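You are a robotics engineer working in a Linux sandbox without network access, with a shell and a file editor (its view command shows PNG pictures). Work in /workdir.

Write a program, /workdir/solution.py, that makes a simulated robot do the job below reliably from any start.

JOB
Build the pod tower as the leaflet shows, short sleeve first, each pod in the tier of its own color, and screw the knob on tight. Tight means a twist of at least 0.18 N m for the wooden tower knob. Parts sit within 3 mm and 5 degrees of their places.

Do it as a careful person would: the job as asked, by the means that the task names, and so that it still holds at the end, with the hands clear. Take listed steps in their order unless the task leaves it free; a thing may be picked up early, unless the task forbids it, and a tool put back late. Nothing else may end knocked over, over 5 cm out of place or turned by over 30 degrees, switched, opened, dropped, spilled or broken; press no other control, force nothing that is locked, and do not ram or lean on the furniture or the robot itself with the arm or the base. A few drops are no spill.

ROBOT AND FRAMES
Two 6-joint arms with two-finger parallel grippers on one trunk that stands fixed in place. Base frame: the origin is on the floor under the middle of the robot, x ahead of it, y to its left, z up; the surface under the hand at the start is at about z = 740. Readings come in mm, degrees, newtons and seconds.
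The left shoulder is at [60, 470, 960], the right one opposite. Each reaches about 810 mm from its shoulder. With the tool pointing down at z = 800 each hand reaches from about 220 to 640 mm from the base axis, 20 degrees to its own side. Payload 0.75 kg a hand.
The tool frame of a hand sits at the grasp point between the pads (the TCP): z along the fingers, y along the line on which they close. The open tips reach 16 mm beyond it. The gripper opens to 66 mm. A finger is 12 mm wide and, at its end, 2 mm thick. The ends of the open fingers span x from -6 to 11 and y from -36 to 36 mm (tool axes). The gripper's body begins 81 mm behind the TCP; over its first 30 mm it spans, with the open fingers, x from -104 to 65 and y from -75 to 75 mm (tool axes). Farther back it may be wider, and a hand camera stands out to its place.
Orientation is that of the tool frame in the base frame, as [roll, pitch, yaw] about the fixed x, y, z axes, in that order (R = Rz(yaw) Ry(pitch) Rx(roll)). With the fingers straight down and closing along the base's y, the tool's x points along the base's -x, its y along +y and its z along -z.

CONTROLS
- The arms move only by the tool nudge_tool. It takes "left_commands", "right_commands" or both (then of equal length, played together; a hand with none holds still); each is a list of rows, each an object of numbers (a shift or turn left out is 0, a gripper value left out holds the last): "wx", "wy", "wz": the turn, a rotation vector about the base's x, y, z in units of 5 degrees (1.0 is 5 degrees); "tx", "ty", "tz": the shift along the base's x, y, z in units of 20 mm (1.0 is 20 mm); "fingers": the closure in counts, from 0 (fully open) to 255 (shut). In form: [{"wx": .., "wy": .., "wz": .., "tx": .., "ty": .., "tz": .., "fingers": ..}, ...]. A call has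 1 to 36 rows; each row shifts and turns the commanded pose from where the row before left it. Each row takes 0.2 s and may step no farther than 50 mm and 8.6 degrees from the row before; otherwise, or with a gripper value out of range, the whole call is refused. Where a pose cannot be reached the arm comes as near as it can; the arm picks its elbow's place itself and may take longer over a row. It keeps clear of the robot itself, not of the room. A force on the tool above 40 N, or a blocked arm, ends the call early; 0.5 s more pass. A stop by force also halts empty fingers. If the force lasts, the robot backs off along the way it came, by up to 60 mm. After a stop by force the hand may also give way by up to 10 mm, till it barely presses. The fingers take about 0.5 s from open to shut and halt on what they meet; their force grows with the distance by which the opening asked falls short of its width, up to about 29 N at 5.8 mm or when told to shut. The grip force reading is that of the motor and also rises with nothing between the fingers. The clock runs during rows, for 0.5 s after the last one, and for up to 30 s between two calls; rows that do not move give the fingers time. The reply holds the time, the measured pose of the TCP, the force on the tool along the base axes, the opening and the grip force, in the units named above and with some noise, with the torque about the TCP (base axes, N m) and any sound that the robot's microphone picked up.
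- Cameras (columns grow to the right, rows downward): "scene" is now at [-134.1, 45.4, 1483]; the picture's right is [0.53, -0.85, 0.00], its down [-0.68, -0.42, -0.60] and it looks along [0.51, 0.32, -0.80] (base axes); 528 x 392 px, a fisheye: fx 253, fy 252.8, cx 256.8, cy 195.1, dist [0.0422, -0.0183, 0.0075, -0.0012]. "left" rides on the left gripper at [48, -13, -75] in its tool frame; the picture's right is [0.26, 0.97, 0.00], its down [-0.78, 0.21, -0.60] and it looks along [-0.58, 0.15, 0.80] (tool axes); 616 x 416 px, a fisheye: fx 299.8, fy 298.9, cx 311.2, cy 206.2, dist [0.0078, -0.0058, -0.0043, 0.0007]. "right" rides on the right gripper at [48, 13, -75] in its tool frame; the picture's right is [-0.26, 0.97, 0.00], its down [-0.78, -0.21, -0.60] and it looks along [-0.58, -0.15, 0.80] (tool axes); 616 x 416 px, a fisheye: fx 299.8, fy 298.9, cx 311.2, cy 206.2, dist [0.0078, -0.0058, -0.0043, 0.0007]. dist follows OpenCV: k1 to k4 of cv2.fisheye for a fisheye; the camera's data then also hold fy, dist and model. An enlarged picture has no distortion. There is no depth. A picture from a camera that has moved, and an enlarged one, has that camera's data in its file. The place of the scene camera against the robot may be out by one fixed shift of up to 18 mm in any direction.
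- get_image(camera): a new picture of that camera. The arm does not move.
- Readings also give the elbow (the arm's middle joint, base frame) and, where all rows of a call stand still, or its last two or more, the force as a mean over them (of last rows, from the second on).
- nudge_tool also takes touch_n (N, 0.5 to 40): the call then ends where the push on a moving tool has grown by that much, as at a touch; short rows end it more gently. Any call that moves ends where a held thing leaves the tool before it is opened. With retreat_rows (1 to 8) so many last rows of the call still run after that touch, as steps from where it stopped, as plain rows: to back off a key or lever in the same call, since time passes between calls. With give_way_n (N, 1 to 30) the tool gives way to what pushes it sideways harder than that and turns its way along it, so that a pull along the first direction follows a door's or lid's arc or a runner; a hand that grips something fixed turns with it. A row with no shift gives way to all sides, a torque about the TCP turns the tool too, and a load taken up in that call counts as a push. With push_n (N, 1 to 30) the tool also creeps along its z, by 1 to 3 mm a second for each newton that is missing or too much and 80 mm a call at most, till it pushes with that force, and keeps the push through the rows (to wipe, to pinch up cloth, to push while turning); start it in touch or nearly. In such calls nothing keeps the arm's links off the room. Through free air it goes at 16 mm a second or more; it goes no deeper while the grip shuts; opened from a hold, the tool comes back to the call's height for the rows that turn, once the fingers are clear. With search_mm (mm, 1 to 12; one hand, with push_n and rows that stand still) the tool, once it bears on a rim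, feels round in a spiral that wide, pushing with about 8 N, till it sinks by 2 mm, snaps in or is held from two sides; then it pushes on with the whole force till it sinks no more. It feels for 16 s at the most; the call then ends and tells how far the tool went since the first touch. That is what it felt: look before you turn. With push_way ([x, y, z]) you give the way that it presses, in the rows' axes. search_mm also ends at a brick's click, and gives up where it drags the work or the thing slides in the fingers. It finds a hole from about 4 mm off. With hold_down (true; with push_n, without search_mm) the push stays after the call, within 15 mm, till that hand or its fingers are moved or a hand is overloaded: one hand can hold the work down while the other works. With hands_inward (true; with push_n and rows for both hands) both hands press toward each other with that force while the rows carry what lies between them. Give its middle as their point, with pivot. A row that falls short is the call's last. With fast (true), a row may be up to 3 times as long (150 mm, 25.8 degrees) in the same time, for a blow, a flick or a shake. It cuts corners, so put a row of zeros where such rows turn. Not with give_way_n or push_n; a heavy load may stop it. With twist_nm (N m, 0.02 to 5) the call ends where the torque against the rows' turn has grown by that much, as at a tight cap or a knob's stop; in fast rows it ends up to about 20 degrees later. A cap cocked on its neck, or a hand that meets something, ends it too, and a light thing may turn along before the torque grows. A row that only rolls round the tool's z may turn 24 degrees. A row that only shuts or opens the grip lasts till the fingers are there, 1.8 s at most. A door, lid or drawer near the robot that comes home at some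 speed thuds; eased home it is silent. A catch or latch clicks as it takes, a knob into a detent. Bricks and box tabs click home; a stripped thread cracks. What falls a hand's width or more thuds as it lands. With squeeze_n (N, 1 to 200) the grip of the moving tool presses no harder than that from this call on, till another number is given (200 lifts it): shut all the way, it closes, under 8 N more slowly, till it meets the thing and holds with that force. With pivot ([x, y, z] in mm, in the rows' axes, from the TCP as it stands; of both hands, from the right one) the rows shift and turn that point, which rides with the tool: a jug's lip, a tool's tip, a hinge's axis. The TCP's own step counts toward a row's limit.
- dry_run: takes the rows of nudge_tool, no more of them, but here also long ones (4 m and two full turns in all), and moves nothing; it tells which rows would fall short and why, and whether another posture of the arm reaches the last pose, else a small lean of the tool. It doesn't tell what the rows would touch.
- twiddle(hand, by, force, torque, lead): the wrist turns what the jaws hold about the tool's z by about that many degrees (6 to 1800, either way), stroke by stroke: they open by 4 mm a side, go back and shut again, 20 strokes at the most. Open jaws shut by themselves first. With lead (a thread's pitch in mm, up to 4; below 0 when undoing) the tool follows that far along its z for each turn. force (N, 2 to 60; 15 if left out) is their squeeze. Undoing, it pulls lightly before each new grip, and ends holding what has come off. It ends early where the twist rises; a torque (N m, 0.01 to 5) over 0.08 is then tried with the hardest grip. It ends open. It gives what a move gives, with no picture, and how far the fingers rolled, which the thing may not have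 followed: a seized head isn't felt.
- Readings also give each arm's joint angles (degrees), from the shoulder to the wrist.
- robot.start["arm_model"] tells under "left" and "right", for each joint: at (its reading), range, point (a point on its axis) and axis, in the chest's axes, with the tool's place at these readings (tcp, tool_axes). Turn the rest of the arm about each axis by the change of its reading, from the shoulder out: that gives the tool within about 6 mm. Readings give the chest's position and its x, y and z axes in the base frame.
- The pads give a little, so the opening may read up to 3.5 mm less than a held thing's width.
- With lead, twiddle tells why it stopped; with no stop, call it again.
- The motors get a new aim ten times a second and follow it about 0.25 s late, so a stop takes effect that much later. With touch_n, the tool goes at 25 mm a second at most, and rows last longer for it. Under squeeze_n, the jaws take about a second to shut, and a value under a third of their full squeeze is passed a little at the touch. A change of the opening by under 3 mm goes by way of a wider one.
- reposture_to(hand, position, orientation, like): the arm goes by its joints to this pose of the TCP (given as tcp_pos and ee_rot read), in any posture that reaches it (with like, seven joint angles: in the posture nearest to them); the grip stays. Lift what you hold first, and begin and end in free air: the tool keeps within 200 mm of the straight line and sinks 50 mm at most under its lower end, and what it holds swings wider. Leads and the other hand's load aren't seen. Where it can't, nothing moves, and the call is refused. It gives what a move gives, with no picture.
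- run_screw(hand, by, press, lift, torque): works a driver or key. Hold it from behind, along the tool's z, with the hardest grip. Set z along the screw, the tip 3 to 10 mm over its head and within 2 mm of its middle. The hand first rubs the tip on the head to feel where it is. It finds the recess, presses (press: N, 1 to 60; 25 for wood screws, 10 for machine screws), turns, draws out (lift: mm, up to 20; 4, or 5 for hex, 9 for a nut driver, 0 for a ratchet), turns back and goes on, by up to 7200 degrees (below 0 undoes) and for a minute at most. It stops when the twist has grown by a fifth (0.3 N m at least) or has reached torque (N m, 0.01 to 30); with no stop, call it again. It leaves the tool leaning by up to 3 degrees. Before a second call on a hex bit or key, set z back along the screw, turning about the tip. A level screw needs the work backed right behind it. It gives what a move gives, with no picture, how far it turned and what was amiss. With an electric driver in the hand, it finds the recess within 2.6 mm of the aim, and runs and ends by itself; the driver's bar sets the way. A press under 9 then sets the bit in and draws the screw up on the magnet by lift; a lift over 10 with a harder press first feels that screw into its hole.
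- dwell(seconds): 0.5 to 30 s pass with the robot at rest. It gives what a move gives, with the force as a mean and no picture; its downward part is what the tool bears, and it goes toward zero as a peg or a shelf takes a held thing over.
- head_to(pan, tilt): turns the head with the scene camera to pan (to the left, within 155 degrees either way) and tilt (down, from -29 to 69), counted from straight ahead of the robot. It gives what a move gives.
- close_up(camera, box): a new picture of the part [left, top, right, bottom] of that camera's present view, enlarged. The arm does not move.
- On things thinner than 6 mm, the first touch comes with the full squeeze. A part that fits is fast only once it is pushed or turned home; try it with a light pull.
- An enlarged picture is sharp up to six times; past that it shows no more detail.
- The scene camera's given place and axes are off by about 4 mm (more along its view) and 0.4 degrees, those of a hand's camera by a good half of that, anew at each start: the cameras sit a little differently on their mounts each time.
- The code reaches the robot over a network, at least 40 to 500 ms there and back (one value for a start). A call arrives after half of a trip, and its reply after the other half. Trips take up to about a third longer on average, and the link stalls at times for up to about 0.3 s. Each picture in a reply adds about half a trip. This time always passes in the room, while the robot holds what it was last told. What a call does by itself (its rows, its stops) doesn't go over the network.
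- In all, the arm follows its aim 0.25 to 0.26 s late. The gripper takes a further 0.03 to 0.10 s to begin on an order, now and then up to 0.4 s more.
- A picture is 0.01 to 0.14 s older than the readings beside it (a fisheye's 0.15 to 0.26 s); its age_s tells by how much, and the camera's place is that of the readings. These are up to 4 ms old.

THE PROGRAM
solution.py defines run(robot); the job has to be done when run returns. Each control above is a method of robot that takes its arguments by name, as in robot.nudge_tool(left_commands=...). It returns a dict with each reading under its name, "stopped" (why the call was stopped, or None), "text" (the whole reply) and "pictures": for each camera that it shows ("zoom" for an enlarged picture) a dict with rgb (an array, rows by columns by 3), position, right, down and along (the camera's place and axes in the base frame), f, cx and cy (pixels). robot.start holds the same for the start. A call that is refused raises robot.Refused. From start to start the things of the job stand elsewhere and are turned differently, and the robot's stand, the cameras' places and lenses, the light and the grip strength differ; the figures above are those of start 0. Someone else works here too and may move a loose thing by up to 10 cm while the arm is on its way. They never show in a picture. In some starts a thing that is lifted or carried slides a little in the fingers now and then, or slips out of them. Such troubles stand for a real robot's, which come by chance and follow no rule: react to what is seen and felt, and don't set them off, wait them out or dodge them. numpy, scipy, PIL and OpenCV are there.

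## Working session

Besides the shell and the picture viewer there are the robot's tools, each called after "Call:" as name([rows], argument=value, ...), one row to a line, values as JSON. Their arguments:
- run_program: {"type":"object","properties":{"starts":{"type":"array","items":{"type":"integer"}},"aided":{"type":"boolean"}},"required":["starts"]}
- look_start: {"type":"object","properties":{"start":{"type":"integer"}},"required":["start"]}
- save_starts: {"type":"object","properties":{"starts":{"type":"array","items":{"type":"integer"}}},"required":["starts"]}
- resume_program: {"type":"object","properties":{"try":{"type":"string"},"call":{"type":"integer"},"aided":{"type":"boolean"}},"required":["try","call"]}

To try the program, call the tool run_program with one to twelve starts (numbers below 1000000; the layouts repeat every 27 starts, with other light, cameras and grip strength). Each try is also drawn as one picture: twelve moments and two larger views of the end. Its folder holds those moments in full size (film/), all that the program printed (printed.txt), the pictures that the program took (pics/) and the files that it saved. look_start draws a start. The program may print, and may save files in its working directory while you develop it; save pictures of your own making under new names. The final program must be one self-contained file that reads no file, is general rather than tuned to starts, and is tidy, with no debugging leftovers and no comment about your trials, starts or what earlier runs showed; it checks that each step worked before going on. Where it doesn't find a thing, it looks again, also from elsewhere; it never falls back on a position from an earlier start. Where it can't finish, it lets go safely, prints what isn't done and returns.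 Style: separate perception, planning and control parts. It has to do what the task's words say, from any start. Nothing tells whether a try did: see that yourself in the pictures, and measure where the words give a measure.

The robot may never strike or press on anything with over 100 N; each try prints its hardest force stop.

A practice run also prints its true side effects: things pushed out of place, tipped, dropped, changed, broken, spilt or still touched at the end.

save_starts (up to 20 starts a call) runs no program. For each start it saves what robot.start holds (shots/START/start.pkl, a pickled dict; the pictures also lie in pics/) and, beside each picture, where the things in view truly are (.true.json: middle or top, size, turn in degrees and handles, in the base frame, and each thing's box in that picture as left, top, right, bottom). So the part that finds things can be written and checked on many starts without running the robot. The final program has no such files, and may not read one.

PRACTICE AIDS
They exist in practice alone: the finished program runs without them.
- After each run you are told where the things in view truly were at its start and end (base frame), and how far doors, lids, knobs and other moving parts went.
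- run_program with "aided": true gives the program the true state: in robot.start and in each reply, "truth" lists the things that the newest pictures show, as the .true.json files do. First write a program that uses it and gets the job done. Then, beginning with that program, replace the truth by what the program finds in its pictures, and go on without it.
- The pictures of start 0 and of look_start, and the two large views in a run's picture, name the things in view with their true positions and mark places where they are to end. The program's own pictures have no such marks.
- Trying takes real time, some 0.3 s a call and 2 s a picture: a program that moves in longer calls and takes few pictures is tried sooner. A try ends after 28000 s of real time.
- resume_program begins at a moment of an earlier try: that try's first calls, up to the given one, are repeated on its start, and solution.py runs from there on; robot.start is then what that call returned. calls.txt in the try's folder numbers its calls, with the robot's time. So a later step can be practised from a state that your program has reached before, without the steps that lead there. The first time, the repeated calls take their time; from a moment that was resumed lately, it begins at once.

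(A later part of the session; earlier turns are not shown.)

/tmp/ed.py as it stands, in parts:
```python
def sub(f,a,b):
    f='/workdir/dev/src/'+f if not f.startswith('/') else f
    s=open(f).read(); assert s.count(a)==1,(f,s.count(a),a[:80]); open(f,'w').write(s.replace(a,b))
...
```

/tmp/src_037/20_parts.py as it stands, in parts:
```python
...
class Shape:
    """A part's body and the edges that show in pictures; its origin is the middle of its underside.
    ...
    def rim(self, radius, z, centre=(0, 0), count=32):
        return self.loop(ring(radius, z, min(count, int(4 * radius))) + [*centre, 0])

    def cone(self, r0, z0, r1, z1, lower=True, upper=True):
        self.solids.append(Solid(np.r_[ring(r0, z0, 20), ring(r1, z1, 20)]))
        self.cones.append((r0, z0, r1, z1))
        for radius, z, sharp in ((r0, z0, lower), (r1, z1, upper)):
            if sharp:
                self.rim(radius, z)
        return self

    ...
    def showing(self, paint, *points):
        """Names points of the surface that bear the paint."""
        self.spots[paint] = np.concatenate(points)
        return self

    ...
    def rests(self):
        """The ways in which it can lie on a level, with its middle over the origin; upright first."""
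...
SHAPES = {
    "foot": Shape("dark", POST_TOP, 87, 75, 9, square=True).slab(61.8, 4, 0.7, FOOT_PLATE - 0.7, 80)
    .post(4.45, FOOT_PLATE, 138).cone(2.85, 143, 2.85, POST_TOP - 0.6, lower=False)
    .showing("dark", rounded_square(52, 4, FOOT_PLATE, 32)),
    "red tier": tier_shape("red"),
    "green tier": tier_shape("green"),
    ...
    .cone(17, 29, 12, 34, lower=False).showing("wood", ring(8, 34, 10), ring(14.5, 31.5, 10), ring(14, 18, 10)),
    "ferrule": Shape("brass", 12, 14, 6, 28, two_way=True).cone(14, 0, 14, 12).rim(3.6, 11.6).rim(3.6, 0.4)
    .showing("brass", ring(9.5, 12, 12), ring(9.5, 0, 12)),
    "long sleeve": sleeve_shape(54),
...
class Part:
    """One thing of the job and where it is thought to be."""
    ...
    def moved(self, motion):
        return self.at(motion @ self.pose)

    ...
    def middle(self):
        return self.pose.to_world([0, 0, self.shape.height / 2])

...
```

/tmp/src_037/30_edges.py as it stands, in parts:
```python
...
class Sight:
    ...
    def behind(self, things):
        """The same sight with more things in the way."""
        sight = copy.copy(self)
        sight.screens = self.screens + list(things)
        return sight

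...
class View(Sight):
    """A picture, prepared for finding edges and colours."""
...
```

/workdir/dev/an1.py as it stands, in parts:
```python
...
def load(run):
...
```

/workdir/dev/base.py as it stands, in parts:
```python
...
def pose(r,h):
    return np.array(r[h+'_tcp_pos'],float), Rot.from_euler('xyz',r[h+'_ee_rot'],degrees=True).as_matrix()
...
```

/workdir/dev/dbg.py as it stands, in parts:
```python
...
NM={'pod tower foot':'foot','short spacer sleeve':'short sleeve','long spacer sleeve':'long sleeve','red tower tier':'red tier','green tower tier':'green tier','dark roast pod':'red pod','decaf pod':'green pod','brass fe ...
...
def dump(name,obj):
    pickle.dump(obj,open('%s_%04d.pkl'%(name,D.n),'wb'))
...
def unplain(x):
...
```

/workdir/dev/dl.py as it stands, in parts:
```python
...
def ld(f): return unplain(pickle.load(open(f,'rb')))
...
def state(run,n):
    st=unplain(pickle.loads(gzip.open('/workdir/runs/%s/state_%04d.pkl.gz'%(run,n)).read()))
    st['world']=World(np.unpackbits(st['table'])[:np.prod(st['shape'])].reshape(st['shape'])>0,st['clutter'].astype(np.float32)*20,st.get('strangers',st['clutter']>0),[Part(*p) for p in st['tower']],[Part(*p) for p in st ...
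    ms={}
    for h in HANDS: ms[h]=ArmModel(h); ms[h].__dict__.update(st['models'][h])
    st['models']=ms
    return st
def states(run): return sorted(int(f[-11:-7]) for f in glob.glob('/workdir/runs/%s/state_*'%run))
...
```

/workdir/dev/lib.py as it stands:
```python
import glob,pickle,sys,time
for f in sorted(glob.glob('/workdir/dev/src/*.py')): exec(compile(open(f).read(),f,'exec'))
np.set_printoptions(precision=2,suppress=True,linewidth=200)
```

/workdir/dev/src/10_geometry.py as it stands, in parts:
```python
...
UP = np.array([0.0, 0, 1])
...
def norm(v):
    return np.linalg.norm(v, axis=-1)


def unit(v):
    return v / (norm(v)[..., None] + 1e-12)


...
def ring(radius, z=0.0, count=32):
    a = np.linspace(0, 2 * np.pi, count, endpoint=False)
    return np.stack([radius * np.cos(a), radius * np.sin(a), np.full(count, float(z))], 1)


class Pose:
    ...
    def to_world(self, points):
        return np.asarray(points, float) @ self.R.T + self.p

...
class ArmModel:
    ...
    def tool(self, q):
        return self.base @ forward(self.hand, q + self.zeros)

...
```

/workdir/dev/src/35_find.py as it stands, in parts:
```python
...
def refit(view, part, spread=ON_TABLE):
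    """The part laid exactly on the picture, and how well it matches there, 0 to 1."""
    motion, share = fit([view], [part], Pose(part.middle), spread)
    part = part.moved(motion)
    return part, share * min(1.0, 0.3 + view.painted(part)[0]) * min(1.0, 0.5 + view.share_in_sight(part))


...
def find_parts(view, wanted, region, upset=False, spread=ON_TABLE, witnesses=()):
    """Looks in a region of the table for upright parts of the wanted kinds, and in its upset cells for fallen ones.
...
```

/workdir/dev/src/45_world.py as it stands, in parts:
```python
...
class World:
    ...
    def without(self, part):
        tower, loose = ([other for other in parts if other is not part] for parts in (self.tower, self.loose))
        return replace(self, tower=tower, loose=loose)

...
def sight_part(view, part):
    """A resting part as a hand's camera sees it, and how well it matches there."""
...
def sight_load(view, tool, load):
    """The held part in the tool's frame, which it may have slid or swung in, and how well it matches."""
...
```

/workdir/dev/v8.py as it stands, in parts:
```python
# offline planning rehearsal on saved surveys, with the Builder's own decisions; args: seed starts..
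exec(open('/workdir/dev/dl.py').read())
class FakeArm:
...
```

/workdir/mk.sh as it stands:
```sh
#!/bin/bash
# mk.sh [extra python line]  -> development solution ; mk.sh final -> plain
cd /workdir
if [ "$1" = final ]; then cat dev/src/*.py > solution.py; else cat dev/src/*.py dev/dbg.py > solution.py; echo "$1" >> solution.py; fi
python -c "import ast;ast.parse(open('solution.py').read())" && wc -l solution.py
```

```bash
cd /workdir/runs; for s in 138 139; do echo == $s; grep -B11 -A13 "SETBACK could not catch" 038_start$s/log.txt | cut -c1-170; done; grep "survey" 038_start138/log.txt | cut -c1-120
```

```text
== 138
 432   893   settle  => True miss [ 0.8  0.  -0.4] 
 433   895   fingers  => 32.2 
 434   897 place Pl(left thread [412.2  55.8 896. ] rel0)
 441   910   sight_load  => 0.89 moved [ 1.2  0.9 -1.5] turned [0.3 0.6 0. ] err [-0.3  0.9  0.6] 
 441   910   sight_tower  => 0.73 tip moved [-0.4  0.6  1.6] yaw -0.3 err [-0.2  0.4  1.6] yaw 0.7 lean 0.5/0 
 446   915   glide  => True miss [ 0.   0.  -1.3] 
 447   916   lower  => True miss [ 1.  -1.1  3.3] F [0.0, -0.7, 6.6] 
 448   916   sight_load  => 0.95 moved [ 0.1 -0.2 -0.1] turned [-0.1 -0.3 -0. ] err [0.  1.2 1. ] lean 0.3/1 
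 448   916   catch_thread left [411.7  56.5 910.6]
 450   926     stroke  => True twist 0.04 q5 -160 z 937.8 
 451   926     sight_load  => 0.86 moved [-0.7  0.3 -0.3] turned [ 0.1 -2.6  0. ] err [-0.6  1.2  0.4] lean 2.6/3 
 451   926     SETBACK could not catch the thread with the knob
 452   927 place Pl(left thread [412.2  55.8 896. ] rel0)
 459   943   sight_load  => 0.91 moved [ 0.3 -0.4  0.1] turned [-0.1  0.1 -0. ] err [-0.   1.3  0.8] 
 459   943   sight_tower  => 0.75 tip moved [-0.6  0.7  2.5] yaw -0.1 err [-0.3  0.6  2.5] yaw 0.9 
 468   952   glide  => True miss [ 0.5  0.6 -3.2] 
 469   953   lower  => True miss [-0.7  0.3  0.1] F [-0.6, 0.5, 0.7] 
 470   953   sight_load  => 0.95 moved [0.3 0.2 0.1] turned [ 0.1 -0.2 -0. ] err [-0.5  1.3  0.5] lean 1.0/1 
 470   953   catch_thread left [411.6  56.6 911.5]
 472   962     stroke  => True twist -0.01 q5 -158 z 931.6 
 473   962     sight_load  => 0.88 moved [-0.8  0.5 -0.3] turned [ 0.6 -0.7  0. ] err [-0.7  0.4  1.4] lean 0.8/0 
 473   962   turn_knob left knob@[411.2  56.2 902.4]
 478   976     sight_part knob@[411.2  56.2 902.4] => 0.87 moved [ 0.7  0.4 -0.1] err [-0.1  0.6  1.3] 
 481   980     settle  => True miss [-0.7  0.7  0.8] 
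 482   982     fingers  => 32.2 
== 139
 436   967   settle  => True miss [ 0.4 -0.  -0.4] 
 437   969   fingers  => 32.3 
 438   971 place Pl(left thread [414.6  91.3 896. ] rel0)
 444   981   sight_load  => 0.94 moved [0.2 0.6 3.1] turned [0.1 0.  0. ] err [-3.7  2.   0.7] 
 444   981   sight_tower  => 0.70 tip moved [-1.4 -0.7  2. ] yaw 0.2 err [-4.8  1.6  2. ] yaw 0.2 
 449   988   glide  => True miss [-0.6  0.2 -0.4] 
 450   989   lower  => True miss [ 1.6 -0.1  2.4] F [0.2, -0.8, 0.8] 
 451   989   sight_load  => 0.94 moved [-0.3  0.2  0. ] turned [0.1 0.  0. ] err [-4.   2.5  0.4] lean 0.9/1 
 451   989   catch_thread left [413.2  90.6 911. ]
 453   999     stroke  => True twist -0.03 q5 -160 z 941.4 
 454   999     sight_load  => 0.87 moved [-1.3  0.2 -0.1] turned [-0.1 -0.5 -0. ] err [-3.3  2.   0.7] lean 1.4/1 
 454   999     SETBACK could not catch the thread with the knob
 455  1002 place Pl(left thread [414.6  91.3 896. ] rel0)
 462  1018   sight_load  => 0.94 moved [ 0.3 -0.3 -0.2] turned [-0.1  0.1  0. ] err [-4.4  2.1  0.4] 
 462  1018   sight_tower  => 0.68 tip moved [-1.6 -0.5  2.2] yaw -0.1 err [-5.   1.8  2.2] yaw -0.1 
 467  1025   glide  => True miss [ 0.5 -0.2 -0.9] 
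 468  1026   lower  => True miss [ 0.1 -0.   1.8] F [0.2, 0.6, 6.5] 
 469  1026   sight_load  => 0.93 moved [0.3 0.3 0.3] turned [ 0.1 -0.4  0. ] err [-3.7  2.   0.7] lean 0.8/1 
 469  1026   catch_thread left [413.   90.8 911.2]
 471  1036     stroke  => True twist 0.03 q5 -159 z 939.5 
 472  1036     sight_load  => 0.87 moved [-0.8  0.2 -0.2] turned [-0.1  0.3  0. ] err [-3.3  2.1  1. ] lean 1.1/1 
 472  1036   turn_knob left knob@[413.9  90.3 906. ]
 477  1051     sight_part knob@[413.9  90.3 906. ] => 0.86 moved [ 0.1  0.9 -3.5] err [-4.   2.3  0.6] 
 480  1055     settle  => True miss [-0.1  0.1 -0. ] 
 481  1056     fingers  => 32.4 
  77   231 survey  => tower 1 loose 14 missing [] | foot err [-0.6  0.  -0. ] yaw 0.5 skews [] 
 108   280 survey  => tower 2 loose 13 missing [] | foot err [-0.7  0.3 -0. ] yaw 0.5 skews [] 
 139   349 survey  => tower 3 loose 12 missing [] | foot err [ 0.3  0.1 -0. ] yaw 0.4 skews ['0.3/1.0'] 
 164   399 survey  => tower 4 loose 11 missing [] | foot err [0.5 0.3 0. ] yaw 0.4 skews ['0.2/1.0'] (2s)
 190   444 survey  => tower 5 loose 10 missing [] | foot err [ 0.6 -0.   0. ] yaw 0.3 skews ['-2.2/-2.0'] 
 212   488 survey  => tower 6 loose 9 missing [] | foot err [0.7 0.3 0. ] yaw 0.6 skews ['-7.3/-7.0'] 
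 233   528 survey  => tower 7 loose 8 missing [] | foot err [0.4 0.1 0. ] yaw 0.5 skews ['-4.1/-4.0'] 
 244   552 survey  => tower 7 loose 8 missing [] | foot err [0.2 0.6 0. ] yaw 0.6 skews ['-1.2/-1.0'] (2s)
 271   602 survey  => tower 8 loose 7 missing [] | foot err [0.2 0.6 0. ] yaw 0.9 skews ['-1.5/-1.0'] 
 298   650 survey  => tower 9 loose 6 missing [] | foot err [0.1 0.2 0. ] yaw 0.7 skews ['-1.0/-1.0', '0.8/1.0'] (2s)
 322   692 survey  => tower 10 loose 5 missing [] | foot err [0.2 0.2 0. ] yaw 0.6 skews ['-0.9/-1.0', '0.5/1.0'] (2s)
 344   732 survey  => tower 11 loose 4 missing [] | foot err [0.  0.7 0. ] yaw 0.3 skews ['-0.6/-1.0', '0.8/0.0'] (2s)
 367   779 survey  => tower 12 loose 3 missing [] | foot err [0.4 0.2 0. ] yaw 0.5 skews ['-1.1/-1.0', '2.9/3.0'] (2s)
 394   828 survey  => tower 13 loose 2 missing [] | foot err [ 0.2 -0.1  0. ] yaw 1.1 skews ['-1.7/-1.0', '-0.1/1.0'] 
 425   881 survey  => tower 14 loose 1 missing [] | foot err [ 0.2 -0.2  0. ] yaw 1.1 skews ['-1.6/-1.0', '-0.2/1.0'] (2
 562  1162 survey  => tower 15 loose 0 missing [] | foot err [-0.4  0.8  0. ] yaw 0.7 skews ['-1.7/-1.0', '-0.5/0.0'] (6
```

```bash
cd /workdir/runs; sed -n '/ 473   962   turn_knob/,$p' 038_start138/log.txt | cut -c1-130 | grep -v fingers; grep -h "stroke  =>" -A2 03[6-8]*/log.txt | grep -c SETBACK;  grep -h "catch_thread" 03[1-8]*/log.txt | wc -l
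```

```text
 473   962   turn_knob left knob@[411.2  56.2 902.4]
 478   976     sight_part knob@[411.2  56.2 902.4] => 0.87 moved [ 0.7  0.4 -0.1] err [-0.1  0.6  1.3] 
 481   980     settle  => True miss [-0.7  0.7  0.8] 
 484   992     stroke  => True twist 0.04 q5 -160 z 933.6 
 489  1005     sight_part knob@[411.9  56.6 902.3] => 0.83 moved [ 0.9  1.3 -1.1] err [-0.2  1.   1.1] 
 492  1008     settle  => True miss [-0.3 -0.7  0.5] 
 495  1019     stroke  => True twist 0.03 q5 -160 z 932.3 
 500  1032     sight_part knob@[412.8  57.9 901.1] => 0.86 moved [ 0.5  1.4 -0.7] err [-0.7  1.3  0.4] 
 501  1033     settle  => True miss [-0.3  0.6 -1.6] 
 504  1043     stroke  => True twist 0.03 q5 -159 z 929.8 
 509  1057     sight_part knob@[413.3  59.3 900.4] => 0.87 moved [ 0.3  2.3 -1. ] err [-0.4  0.6  0.4] 
 510  1058     settle  => True miss [-0.3 -0.2 -1.7] 
 513  1068     stroke  => True twist 0.06 q5 -159 z 928.8 
 518  1082     sight_part knob@[413.6  61.6 899.4] => 0.80 moved [ 0.2  0.7 -0.8] err [-0.2  1.3  0.5] 
 520  1083     settle  => True miss [-0.4  0.2  0.3] 
 523  1094     stroke  => True twist 0.01 q5 -160 z 929.1 
 528  1107     sight_part knob@[413.8  62.3 898.5] => 0.83 moved [ 0.9  2.  -1. ] err [-0.3  1.3  0.6] 
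 530  1109     settle  => True miss [0.6 0.1 0.2] 
 533  1119     stroke  => True twist 0.02 q5 -160 z 927.8 
 538  1133     sight_part knob@[414.7  64.3 897.6] => 0.83 moved [ 1.6  2.9 -0.7] err [0.2 1.1 0.8] 
 543  1137     settle  => True miss [-0.3 -0.4 -1.1] 
 545  1142       STOP stopped in row 14 (left hand): the torque grew by the amount asked; the commanded pose is now the measured o
 545  1142     stroke  => False twist -0.18 q5 58 z 926.5 
 546  1144       creep q5 57.9 twist 0.18
 547  1145       creep q5 57.3 twist 0.20
 548  1146       creep q5 55.6 twist 0.25
 549  1147       creep q5 53.7 twist 0.27
 550  1148       creep q5 51.3 twist 0.28
 551  1150       creep q5 49.1 twist 0.32
 552  1151       creep q5 46.5 twist 0.33
 553  1152       creep q5 46.2 twist 0.27
 554  1153       creep q5 44.1 twist 0.36
 555  1154       creep q5 43.6 twist 0.36
 555  1154     tighten  => True twist 0.36 q5 44 z 926.5 
 562  1162   seating  => 0.82 moved [-0.1 -0.2 -0.1] yaw -0.0 err [-0.4  0.7 -0.1] lean 0.5/0 
 562  1162 survey  => tower 15 loose 0 missing [] | foot err [-0.4  0.8  0. ] yaw 0.7 skews ['-1.7/-1.0', '-0.5/0.0'] (6s)
 562  1162 END real 1573 cpu 101 mem 383
3
28
```

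```bash
cd /workdir; cat > /tmp/t27.py <<'EOF'
import sys
exec(open('/workdir/dev/dl.py').read())
def sh(c,bore,both=True):
    s=Shape("brass", 12, 14, 6, 28, two_way=True)
    if c: s.cone(14-c,0,14,c,upper=False).cone(14,c,14,12-c).cone(14,12-c,14-c,12,lower=False)
    else: s.cone(14,0,14,12)
    for r,z in bore: s.rim(r,z).rim(r,12-z)
    return s.showing("brass", ring(9.5, 12, 12), ring(9.5, 0, 12))
V={'cur':SHAPES['ferrule'],'bore':sh(0,[(3.9,11.75)]),'c.7':sh(0.7,[]),'c.7b':sh(0.7,[(4.3,12)]),'c.5b':sh(0.5,[(4.3,12)]),'c.9b':sh(0.9,[(4.3,12)])}
fs=sorted(glob.glob('runs/03*/load_*.pkl'))[int(sys.argv[1])::2]; out=[]
for f in fs:
    g=f.replace('load_','tower_')
    if not os.path.exists(g): continue
    try: (v,tool,load),r,truth=ld(f)
    except Exception as e: continue
    if load.kind!='ferrule' or not truth: continue
    a,(m,share),_=ld(g); w=a[1]
    tf=[t for t in truth if NM.get(t['name'])=='ferrule']; ft=[t for t in truth if NM.get(t['name'])=='foot']
    if not tf or not ft: continue
    terr=m.to_world(w.tip)-[*ft[0]['centre'][:2],909]
    row={}
    for k,s in V.items():
        l,match=sight_load(v,tool,Part('ferrule',load.pose,s)); e=l.moved(tool).middle-tf[0]['centre']-terr*[1,1,0]
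        ax=np.array([tool.R[:,0]*[1,1,0],tool.R[:,1]*[1,1,0],UP]); ax=unit(ax)
        row[k]=np.r_[ax@e,l.moved(tool).pose.lean-tf[0].get('tilt',0),match]
    out.append((f,row))
pickle.dump(out,open('/tmp/f%s.pkl'%sys.argv[1],'wb'))
EOF
(python3 /tmp/t27.py 0 & python3 /tmp/t27.py 1; wait); python3 - <<'EOF'
import pickle,numpy as np
np.set_printoptions(precision=2,suppress=True,linewidth=200)
o=pickle.load(open('/tmp/f0.pkl','rb'))+pickle.load(open('/tmp/f1.pkl','rb')); print(len(o))
for k in o[0][1]:
    a=np.array([r[k] for f,r in o]); print(k,'mean',a.mean(0),'sd',a.std(0),'rms xy %.2f'%np.sqrt((a[:,:2]**2).sum(1).mean()),'max',np.sort(np.hypot(a[:,0],a[:,1]))[-4:])
EOF
```

```text
31
cur mean [-1.61 -0.19 -1.   -4.52  0.93] sd [ 1.11  0.6   0.88 31.6   0.04] rms xy 2.06 max [2.82 3.35 3.92 5.45]
bore mean [-1.72 -0.21 -1.13 -4.7   0.9 ] sd [ 0.85  0.6   0.82 31.51  0.05] rms xy 2.02 max [2.72 3.13 3.71 3.92]
c.7 mean [-0.09 -0.05  0.6  -5.49  0.92] sd [ 0.64  0.56  0.61 31.52  0.04] rms xy 0.86 max [1.25 1.41 1.51 1.55]
c.7b mean [-0.11 -0.04  0.57 -5.56  0.91] sd [ 0.6   0.55  0.62 31.46  0.03] rms xy 0.82 max [1.25 1.29 1.5  1.56]
c.5b mean [-0.59 -0.08  0.12 -5.47  0.91] sd [ 0.62  0.55  0.63 31.53  0.02] rms xy 1.02 max [1.4  1.73 2.01 2.02]
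c.9b mean [ 0.19 -0.01  0.8  -5.23  0.9 ] sd [ 0.61  0.58  0.71 31.44  0.03] rms xy 0.86 max [1.34 1.41 1.49 1.78]
```

```bash
cd /workdir; cat > /tmp/t28.py <<'EOF'
exec(open('/workdir/dev/dl.py').read())
np.set_printoptions(precision=2,suppress=True,linewidth=200)
R={}
for f in sorted(glob.glob('runs/03*/load_*.pkl')):
    g=f.replace('load_','tower_')
    if not os.path.exists(g): continue
    x=pickle.load(open(f,'rb')); y=pickle.load(open(g,'rb'))
    tool,l,truth=unplain(x[0][1]),unplain(x[1][0]),x[2]
    if not truth: continue
    w,bearer,m=unplain(y[0][1]),unplain(y[0][2]),unplain(y[1][0]); p=l.moved(tool)
    tf=sorted([t for t in truth if NM.get(t['name'])==l.kind],key=lambda t:norm(p.middle-t['centre'])); ft=[t for t in truth if NM.get(t['name'])==bearer.kind]
    if not tf or not ft: continue
    top=m.to_world(bearer.pose.to_world([0,0,bearer.shape.height])); terr=top-[*ft[0]['centre'][:2],top[2]]
    e=p.middle-tf[0]['centre']-terr; ax=unit(np.array([tool.R[:,0]*[1,1,0],tool.R[:,1]*[1,1,0],UP]))
    R.setdefault(l.kind.replace('red ','').replace('green ',''),[]).append(np.r_[ax@e,p.pose.lean-min(tf[0].get('tilt',0),180-tf[0].get('tilt',0))])
for k,a in R.items():
    a=np.array(a); print(k,len(a),'median',np.median(a,0),'sd',a.std(0),'max',np.sort(np.hypot(a[:,0],a[:,1]))[-4:])
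EOF
python3 /tmp/t28.py; cat /tmp/t22.py
```

```text
short sleeve 31 median [-0.95 -0.09 -0.03  1.63] sd [0.84 0.34 0.54 1.48] max [2.01 2.1  2.31 2.44]
tier 60 median [ 0.03 -0.11  0.79  0.26] sd [0.72 0.82 0.61 0.39] max [1.89 2.35 2.65 4.55]
pod 227 median [ 0.6  -0.05  0.78  0.27] sd [0.78 0.61 0.59 0.67] max [2.19 2.3  2.51 3.44]
long sleeve 28 median [-0.44 -0.08 -0.32  0.43] sd [0.89 0.51 0.52 0.73] max [2.02 2.03 2.42 2.52]
ferrule 31 median [-1.42 -0.25 -0.9   1.12] sd [1.14 0.6  0.98 7.86] max [2.82 3.35 3.92 5.45]
knob 28 median [-0.29 -0.09  0.22  0.15] sd [0.53 0.58 0.43 0.36] max [1.17 1.18 1.22 1.31]
exec(open('/workdir/dev/dl.py').read())
n=0
for f in sorted(glob.glob('runs/03[0126]*/part_*.pkl')):
    (v,p),r,truth=ld(f); r2=sight_part(v,p); n+=1
    if norm(r2[0].middle-r[0].middle)>1.0 or (r[1]>FAIR_MATCH)!=(r2[1]>FAIR_MATCH):
        D.truth=truth; print(f[5:],p.kind,'%.2f %.2f'%(r[1],r2[1]),cmp(r[0]),'|',cmp(r2[0]))
print(n)
```

```bash
cd /workdir; cat > /tmp/e3.py <<'EOF'
exec(open('/tmp/ed.py').read())
sub('20_parts.py','''two_way=True).cone(14, 0, 14, 12).rim(3.6, 11.6).rim(3.6, 0.4)
    .showing("brass"''','''two_way=True).cone(13.3, 0, 14, 0.7, upper=False)
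    .cone(14, 0.7, 14, 11.3).cone(14, 11.3, 13.3, 12, lower=False).rim(4.3, 12).rim(4.3, 0)
    .showing("brass"''')
EOF
python3 /tmp/e3.py; cat dev/lib.py | head -20; cat > /tmp/t29.py <<'EOF'
exec(open('/workdir/dev/dl.py').read())
np.set_printoptions(precision=2,suppress=True,linewidth=200)
new=SHAPES['ferrule']; old=Shape("brass", 12, 14, 6, 28, two_way=True).cone(14, 0, 14, 12).rim(3.6, 11.6).rim(3.6, 0.4).showing("brass", ring(9.5, 12, 12), ring(9.5, 0, 12))
print([(round(r.lean),r.p.round(1)) for r in new.rests()],[(round(r.lean),r.p.round(1)) for r in old.rests()])
if sys.argv[1]=='0':
    rows=[]
    for f in sorted(glob.glob('runs/03*/part_*.pkl')):
        x=pickle.load(open(f,'rb'))
        if x[0][1][1]!='ferrule': continue
        (v,p),r,truth=unplain(x); a=sight_part(v,Part('ferrule',p.pose,old)); b=sight_part(v,Part('ferrule',p.pose,new))
        rows.append([a[1],b[1],a[0].middle[2]-p.middle[2],b[0].middle[2]-p.middle[2],p.pose.lean])
        if min(a[1],b[1])<0.8 or p.pose.lean>5: print(f,np.array(rows[-1]))
    print(len(rows),np.median(rows,0))
else:
    rows=[]
    for run in sorted(glob.glob('runs/03[1-8]_*')):
        run=run[5:]; ns=states(run)
        for n in ns[:1]+ns[len(ns)//2:][:1]:
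            st=state(run,n)
            if 'scene' not in st or not st['truth']: continue
            w=st['world']; fs=[p for p in w.loose if p.kind=='ferrule']
            if not fs: continue
            v=View(st['scene']).behind(w.without(fs[0]).parts)
            a=refit(v,Part('ferrule',fs[0].pose,old)); b=refit(v,Part('ferrule',fs[0].pose,new)); rows.append([a[1],b[1],norm(a[0].middle-b[0].middle)])
            if min(a[1],b[1])<0.72: print(run,n,np.array(rows[-1]),fs[0].pose.lean)
    print(len(rows),np.median(rows,0),np.min(rows,0))
EOF
(python3 /tmp/t29.py 0 > /tmp/a0.txt & python3 /tmp/t29.py 1 > /tmp/a1.txt; wait); cat /tmp/a0.txt /tmp/a1.txt
```

```text
import glob,pickle,sys,time
for f in sorted(glob.glob('/workdir/dev/src/*.py')): exec(compile(open(f).read(),f,'exec'))
np.set_printoptions(precision=2,suppress=True,linewidth=200)
[(0, array([0., 0., 0.])), (90, array([-6.,  0., 14.]))] [(0, array([0., 0., 0.])), (90, array([-6.,  0., 14.]))]
runs/031_start112/part_0476.pkl [ 0.77  0.82 -1.76 -1.03  0.  ]
runs/038_start140/part_0473.pkl [ 0.95  0.8  -2.16  0.1   0.  ]
runs/038_start142/part_0412.pkl [ 0.87  0.79 -2.49 -0.55  0.  ]
39 [ 0.95  0.88 -1.92 -0.4   0.  ]
[(0, array([0., 0., 0.])), (90, array([-6.,  0., 14.]))] [(0, array([0., 0., 0.])), (90, array([-6.,  0., 14.]))]
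031_start113 51 [0.61 0.84 0.9 ] 0.00011608496258956795
031_start113 305 [0.61 0.8  0.87] 0.00026220304708653825
037_start133 360 [0.69 0.85 1.12] 0.00015662965619618428
037_start135 53 [0.68 0.78 0.83] 0.00011574538504841433
037_start135 297 [0.7  0.79 0.79] 0.0002235762426596401
62 [0.82 0.86 0.63] [0.61 0.78 0.38]
```

```bash
cd /workdir; cat > /tmp/t30.py <<'EOF'
exec(open('/workdir/dev/dl.py').read())
np.set_printoptions(precision=1,suppress=True,linewidth=200)
k=int(sys.argv[1]); c=0
for run in sorted(glob.glob('runs/0[23][0-9]_*'))[k::2]:
    run=run[5:]; ns=states(run); seen=[]
    for n in ns:
        try: st=state(run,n)
        except Exception: break
        if 'scene' not in st or not st.get('truth'): break
        w=st['world']; t=[t for t in st['truth'] if NM.get(t['name'])=='ferrule']
        if not t or t[0]['centre'][2]>760 or any(norm(np.array(t[0]['centre'])-s)<5 for s in seen): continue
        seen.append(np.array(t[0]['centre']))
        v=View(st['scene']).behind([p for p in w.parts if p.kind!='ferrule'])
        f=find_parts(v,['ferrule'],w.table,True); c+=1
        m=f and refit(v,f[0])[1]; e=f and norm(f[0].middle-t[0]['centre']); tilt=t[0].get('tilt',0)
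        if not f or e>8 or m<0.7 or 5<tilt<175 or f[0].pose.lean>5: print(run,n,t[0]['centre'],tilt,f and '%.2f err %.1f lean %.0f'%(m,e,f[0].pose.lean))
print(c)
EOF
(python3 /tmp/t30.py 0 > /tmp/a0.txt & python3 /tmp/t30.py 1 > /tmp/a1.txt; wait); cat /tmp/a0.txt /tmp/a1.txt; grep -A14 "ferrule slipped" runs/038_start139/log.txt | cut -c1-170;  grep -A16 "knob slipped" runs/038_start142/log.txt | cut -c1-190
```

```text
037_start133 529 [132.0, 619.0, 11.0] 0 []
21
17
 397   894   SETBACK the ferrule slipped out of the fingers
 401   900 survey  => tower 13 loose 2 missing [] | foot err [-3.4  2.4  0. ] yaw -0.1 skews ['1.4/0.0', '0.7/-1.0'] 
 401   900 pick T(ferrule@[357.8 -46.7 740. ] tilt40 cost0.7 Pl(right post [414.6  91.4 884. ] rel0))
 404   912   sight_part ferrule@[357.8 -46.7 740. ] => 0.96 moved [-0.1  1.8 -1.6] err [-3.3  3.2 -1.6] 
 406   916   settle  => True miss [-0.5 -0.4 -0.6] 
 407   918   fingers  => 25.1 
 408   920 place Pl(right post [414.6  91.4 884. ] rel0)
 414   930   sight_load  => 1.00 moved [-1.5 -0.8 -0.4] turned [ 0.  -0.6 -0. ] err [-2.7  3.9 -0.1] 
 414   930   sight_tower  => 0.70 tip moved [-1.  -0.6  1. ] yaw -0.4 err [-4.4  1.8  1. ] yaw -0.5 lean 0.7/0 
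 421   938   glide  => True miss [-0.4  0.6 -0.3] 
 422   940   lower  => True miss [1.1 0.8 3.4] F [1.5, 2.4, 0.6] 
 423   940   sight_load  => 0.99 moved [-0.  0. -0.] turned [ 0.1  1.  -0.1] err [-2.3  4.3 -0.6] lean 0.5/1 
 424   943   lower  => True miss [0.7 1.5 5.1] F [3.3, 3.1, 2.3] 
 431   954   seating  => 0.98 moved [-0.2 -0.2 -0.6] yaw -0.0 err [-2.6  2.1 -0.6] 
 431   954 survey  => tower 14 loose 1 missing [] | foot err [-3.4  2.3  0. ] yaw 0.0 skews ['1.3/0.0', '0.6/-1.0'] (3s)
 447   950   SETBACK the knob slipped out of the fingers
 451   954 survey  => tower 14 loose 1 missing [] | foot err [ 1.8 -2.4 -0. ] yaw -0.7 skews ['-0.3/0.0', '0.6/0.0'] (4s)
 451   954 pick T(knob@[423.6 285.5 740. ] tilt0 cost0.4 Pl(left thread [316.8  16.6 896. ] rel0))
 454   965   sight_part knob@[423.6 285.5 740. ] => 0.98 moved [-0.5 -0.3 -0.7] err [ 4.1 -2.8 -0.7] 
 457   969   settle  => True miss [0.1 0.9 0.8] 
 458   970   fingers  => 32.5 
 459   972 place Pl(left thread [316.8  16.6 896. ] rel0)
 466   986   sight_load  => 0.88 moved [ 0.9  0.3 -0.2] turned [-0.   0.7 -0. ] err [ 2.3 -2.5 -0.2] lean 0.5/0 
 466   986   sight_tower  => 0.72 tip moved [-0.5 -0.9  2.1] yaw 0.3 err [ 1.2 -3.3  2.1] yaw -0.4 
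 473   993   glide  => True miss [ 0.   0.3 -4.6] 
 474   994   lower  => True miss [ 0.3 -0.1  0.7] F [-0.3, -1.4, 1.0] 
 475   994   sight_load  => 0.95 moved [-0.2 -0.1  0.2] turned [-0.1 -0.3  0. ] err [ 1.9 -3.   0.6] lean 0.9/1 
 475   994   catch_thread left [316.2  15.8 911.1]
 477  1003     stroke  => True twist 0.02 q5 -160 z 937.7 
 478  1003     sight_load  => 0.89 moved [-0.1  0.7  0. ] turned [-0.1 -0.  -0. ] err [ 1.7 -2.8 -0.3] lean 0.8/1 
 478  1003   turn_knob left knob@[316.6  15.  905.7]
 483  1016     sight_part knob@[316.6  15.  905.7] => 0.87 moved [ 0.4  0.6 -3.4] err [ 2.1 -3.4  0.3] 
```

```bash
cd /workdir; for f in runs/03[1-8]*/log.txt; do grep -A6 "slipped out" $f | awk -v f=${f:5:12} '/slipped/{s=$0; getline n; k=0; while(n !~ /survey/ && k<5){getline n;k++}; sub(/.*SETBACK the /,"",s); sub(/ slipped.*/,"",s); sub(/.*survey  =>/,"",n); gsub(/foot err[^|]*/,"",n); print f, s, substr(n,1,150)}'; done; grep -l FUMBLE runs/03*/log.txt
```

```text
031_start112 green pod  tower 9 loose 6 missing [] | | FALLEN green pod@[485.1 303.9 754.9] lean 75 suspects 3 (7s)
032_start114 knob  tower 1 loose 13 missing ['knob'] | | TRUE knob [([438.0, 162.0, 771.0], 0)] suspects 2 (16s)
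032_start114 red tier  tower 2 loose 11 missing ['red tier', 'knob'] | | TRUE knob [([432.0, 228.0, 771.0], 1)] | TRUE red tier [([447.0, 194.0, 798.0], 4)] suspects 3 (23s
032_start114 red tier  tower 2 loose 10 missing ['red tier', 'green pod', 'knob'] | | TRUE green pod [([500.0, 334.0, 762.0], 0)] | TRUE knob [([441.0, 322.0, 771.0], 0)] |
032_start115 red pod  tower 4 loose 11 missing [] | | FALLEN red pod@[286.9 274.  754.9] lean 75 suspects 4 (3s)
032_start115 knob  tower 14 loose 1 missing [] | | BAD [('knob', 'err [ 120.1    4.2 -138.5] lean 135.0/90')] | FALLEN knob@[469.1  26.8 772.5] lean 135 suspects 4 (14s
032_start116 knob  tower 1 loose 12 missing ['red pod', 'knob'] | | TRUE knob [([355.0, -20.0, 801.0], 0)] | TRUE red pod [([359.0, -27.0, 762.0], 0)] suspects 4 (15s)
032_start116 red pod  tower 6 loose 9 missing [] | | FALLEN red pod@[ 614.6 -203.1  762.8] lean 90 suspects 2 (3s)
032_start116 knob  tower 14 loose 0 missing ['knob'] | | TRUE knob [([382.0, 117.0, 899.0], 0)] suspects 1 (13s)
032_start117 green pod  tower 1 loose 13 missing ['green pod'] | | TRUE green pod [([544.0, 256.0, 768.0], 0)] suspects 3 (7s)
032_start117 long sleeve  tower 7 loose 7 missing ['long sleeve'] | | TRUE long sleeve [([327.0, -201.0, 779.0], 0)] suspects 3 (11s)
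032_start117 green pod  tower 11 loose 4 missing [] | | FALLEN green pod@[ 354.2 -198.   754.9] lean 75 suspects 3 (9s)
032_start117 knob  tower 14 loose 0 missing ['knob'] | | TRUE knob [([401.0, 25.0, 897.0], 70)] suspects 4 (2s)
032_start118 long sleeve  tower 1 loose 14 missing [] | | BAD [('long sleeve', 'err [ 281.7 -247.1  -30.5] lean 90.0/0')] | FALLEN long sleeve@[ 794.1 -159.7  750.5] lean 90 s
032_start118 short sleeve  tower 1 loose 14 missing [] | | BAD [('long sleeve', 'err [ 409.5 -353.9  -27.5] lean 90.0/52')] | FALLEN long sleeve@[ 793.  -159.5  750.5] lean 90 
032_start118 red pod  tower 3 loose 12 missing [] | | BAD [('long sleeve', 'err [ 392.7 -352.8   -9.5] lean 90.0/114')] | FALLEN long sleeve@[ 792.3 -159.4  750.5] lean 90
032_start118 red pod  tower 5 loose 9 missing ['red pod'] | | BAD [('long sleeve', 'err [ 390.4 -352.4   -9.5] lean 90.0/114')] | TRUE red pod [([48.0, 100.0, 161.0], 77)]
032_start119 green pod  tower 1 loose 14 missing [] | | FALLEN green pod@[539.9 453.6 784. ] lean 180 suspects 2 (6s)
032_start119 red pod  tower 3 loose 12 missing [] | | FALLEN green pod@[555.9 435.1 754.9] lean 75 | FALLEN red pod@[407.3 213.3 784. ] lean 180 suspects 2 (4s)
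032_start119 long sleeve  tower 8 loose 7 missing [] | | FALLEN green pod@[556.2 435.4 754.9] lean 75 (2s)
032_start119 green pod  tower 10 loose 4 missing ['green pod'] | | TRUE green pod [([423.0, 82.0, 888.0], 0)] | FALLEN green pod@[556.2 435.4 754.9] lean 75 suspects 6 (6s)
036_start127 red tier  tower 1 loose 14 missing [] | 
036_start127 long sleeve  tower 1 loose 14 missing [] | 
036_start128 red pod  tower 1 loose 14 missing [] | | FALLEN red pod@[428.3 354.8 754.9] lean 75 change 1593 (2s)
036_start128 green tier  tower 8 loose 7 missing [] | 
036_start128 ferrule  tower 13 loose 2 missing [] | 
036_start129 red tier  tower 2 loose 12 missing ['red tier'] | | TRUE red tier [([471.0, -10.0, 760.0], 7)] change 17609 
036_start129 red tier  tower 2 loose 12 missing ['red tier'] | | TRUE red tier [([472.0, -11.0, 760.0], 7)] change 18781 
036_start129 ferrule  tower 13 loose 2 missing [] | 
037_start133 short sleeve  tower 2 loose 13 missing [] | 
037_start133 long sleeve  tower 7 loose 8 missing [] | 
037_start133 ferrule  tower 13 loose 2 missing [] | 
037_start133 ferrule  tower 13 loose 1 missing ['ferrule'] | | TRUE ferrule [([132.0, 619.0, 11.0], 0)] (3s)
038_start139 ferrule  tower 13 loose 2 missing [] | 
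038_start140 red pod  tower 5 loose 10 missing [] | | FALLEN red pod@[322.1   4.4 784. ] lean 180 change 2222 (3s)
038_start142 red tier  tower 2 loose 13 missing [] | 
038_start142 knob  tower 14 loose 1 missing [] | 
runs/030_start100/log.txt
runs/030_start101/log.txt
runs/030_start102/log.txt
runs/030_start103/log.txt
runs/030_start104/log.txt
runs/030_start105/log.txt
runs/030_start107/log.txt
runs/032_start114/log.txt
runs/032_start115/log.txt
runs/032_start116/log.txt
runs/032_start117/log.txt
runs/032_start118/log.txt
runs/032_start119/log.txt
```

```bash
cd /workdir; ./mk.sh "LIMIT=3000;FUMBLE={'ferrule':0.6,'sleeve':0.35,'knob':0.35,'pod':0.05};AIMED={'ferrule':0.3,'tier':0.15};MAXF=3"
```

```text
2714 solution.py
```

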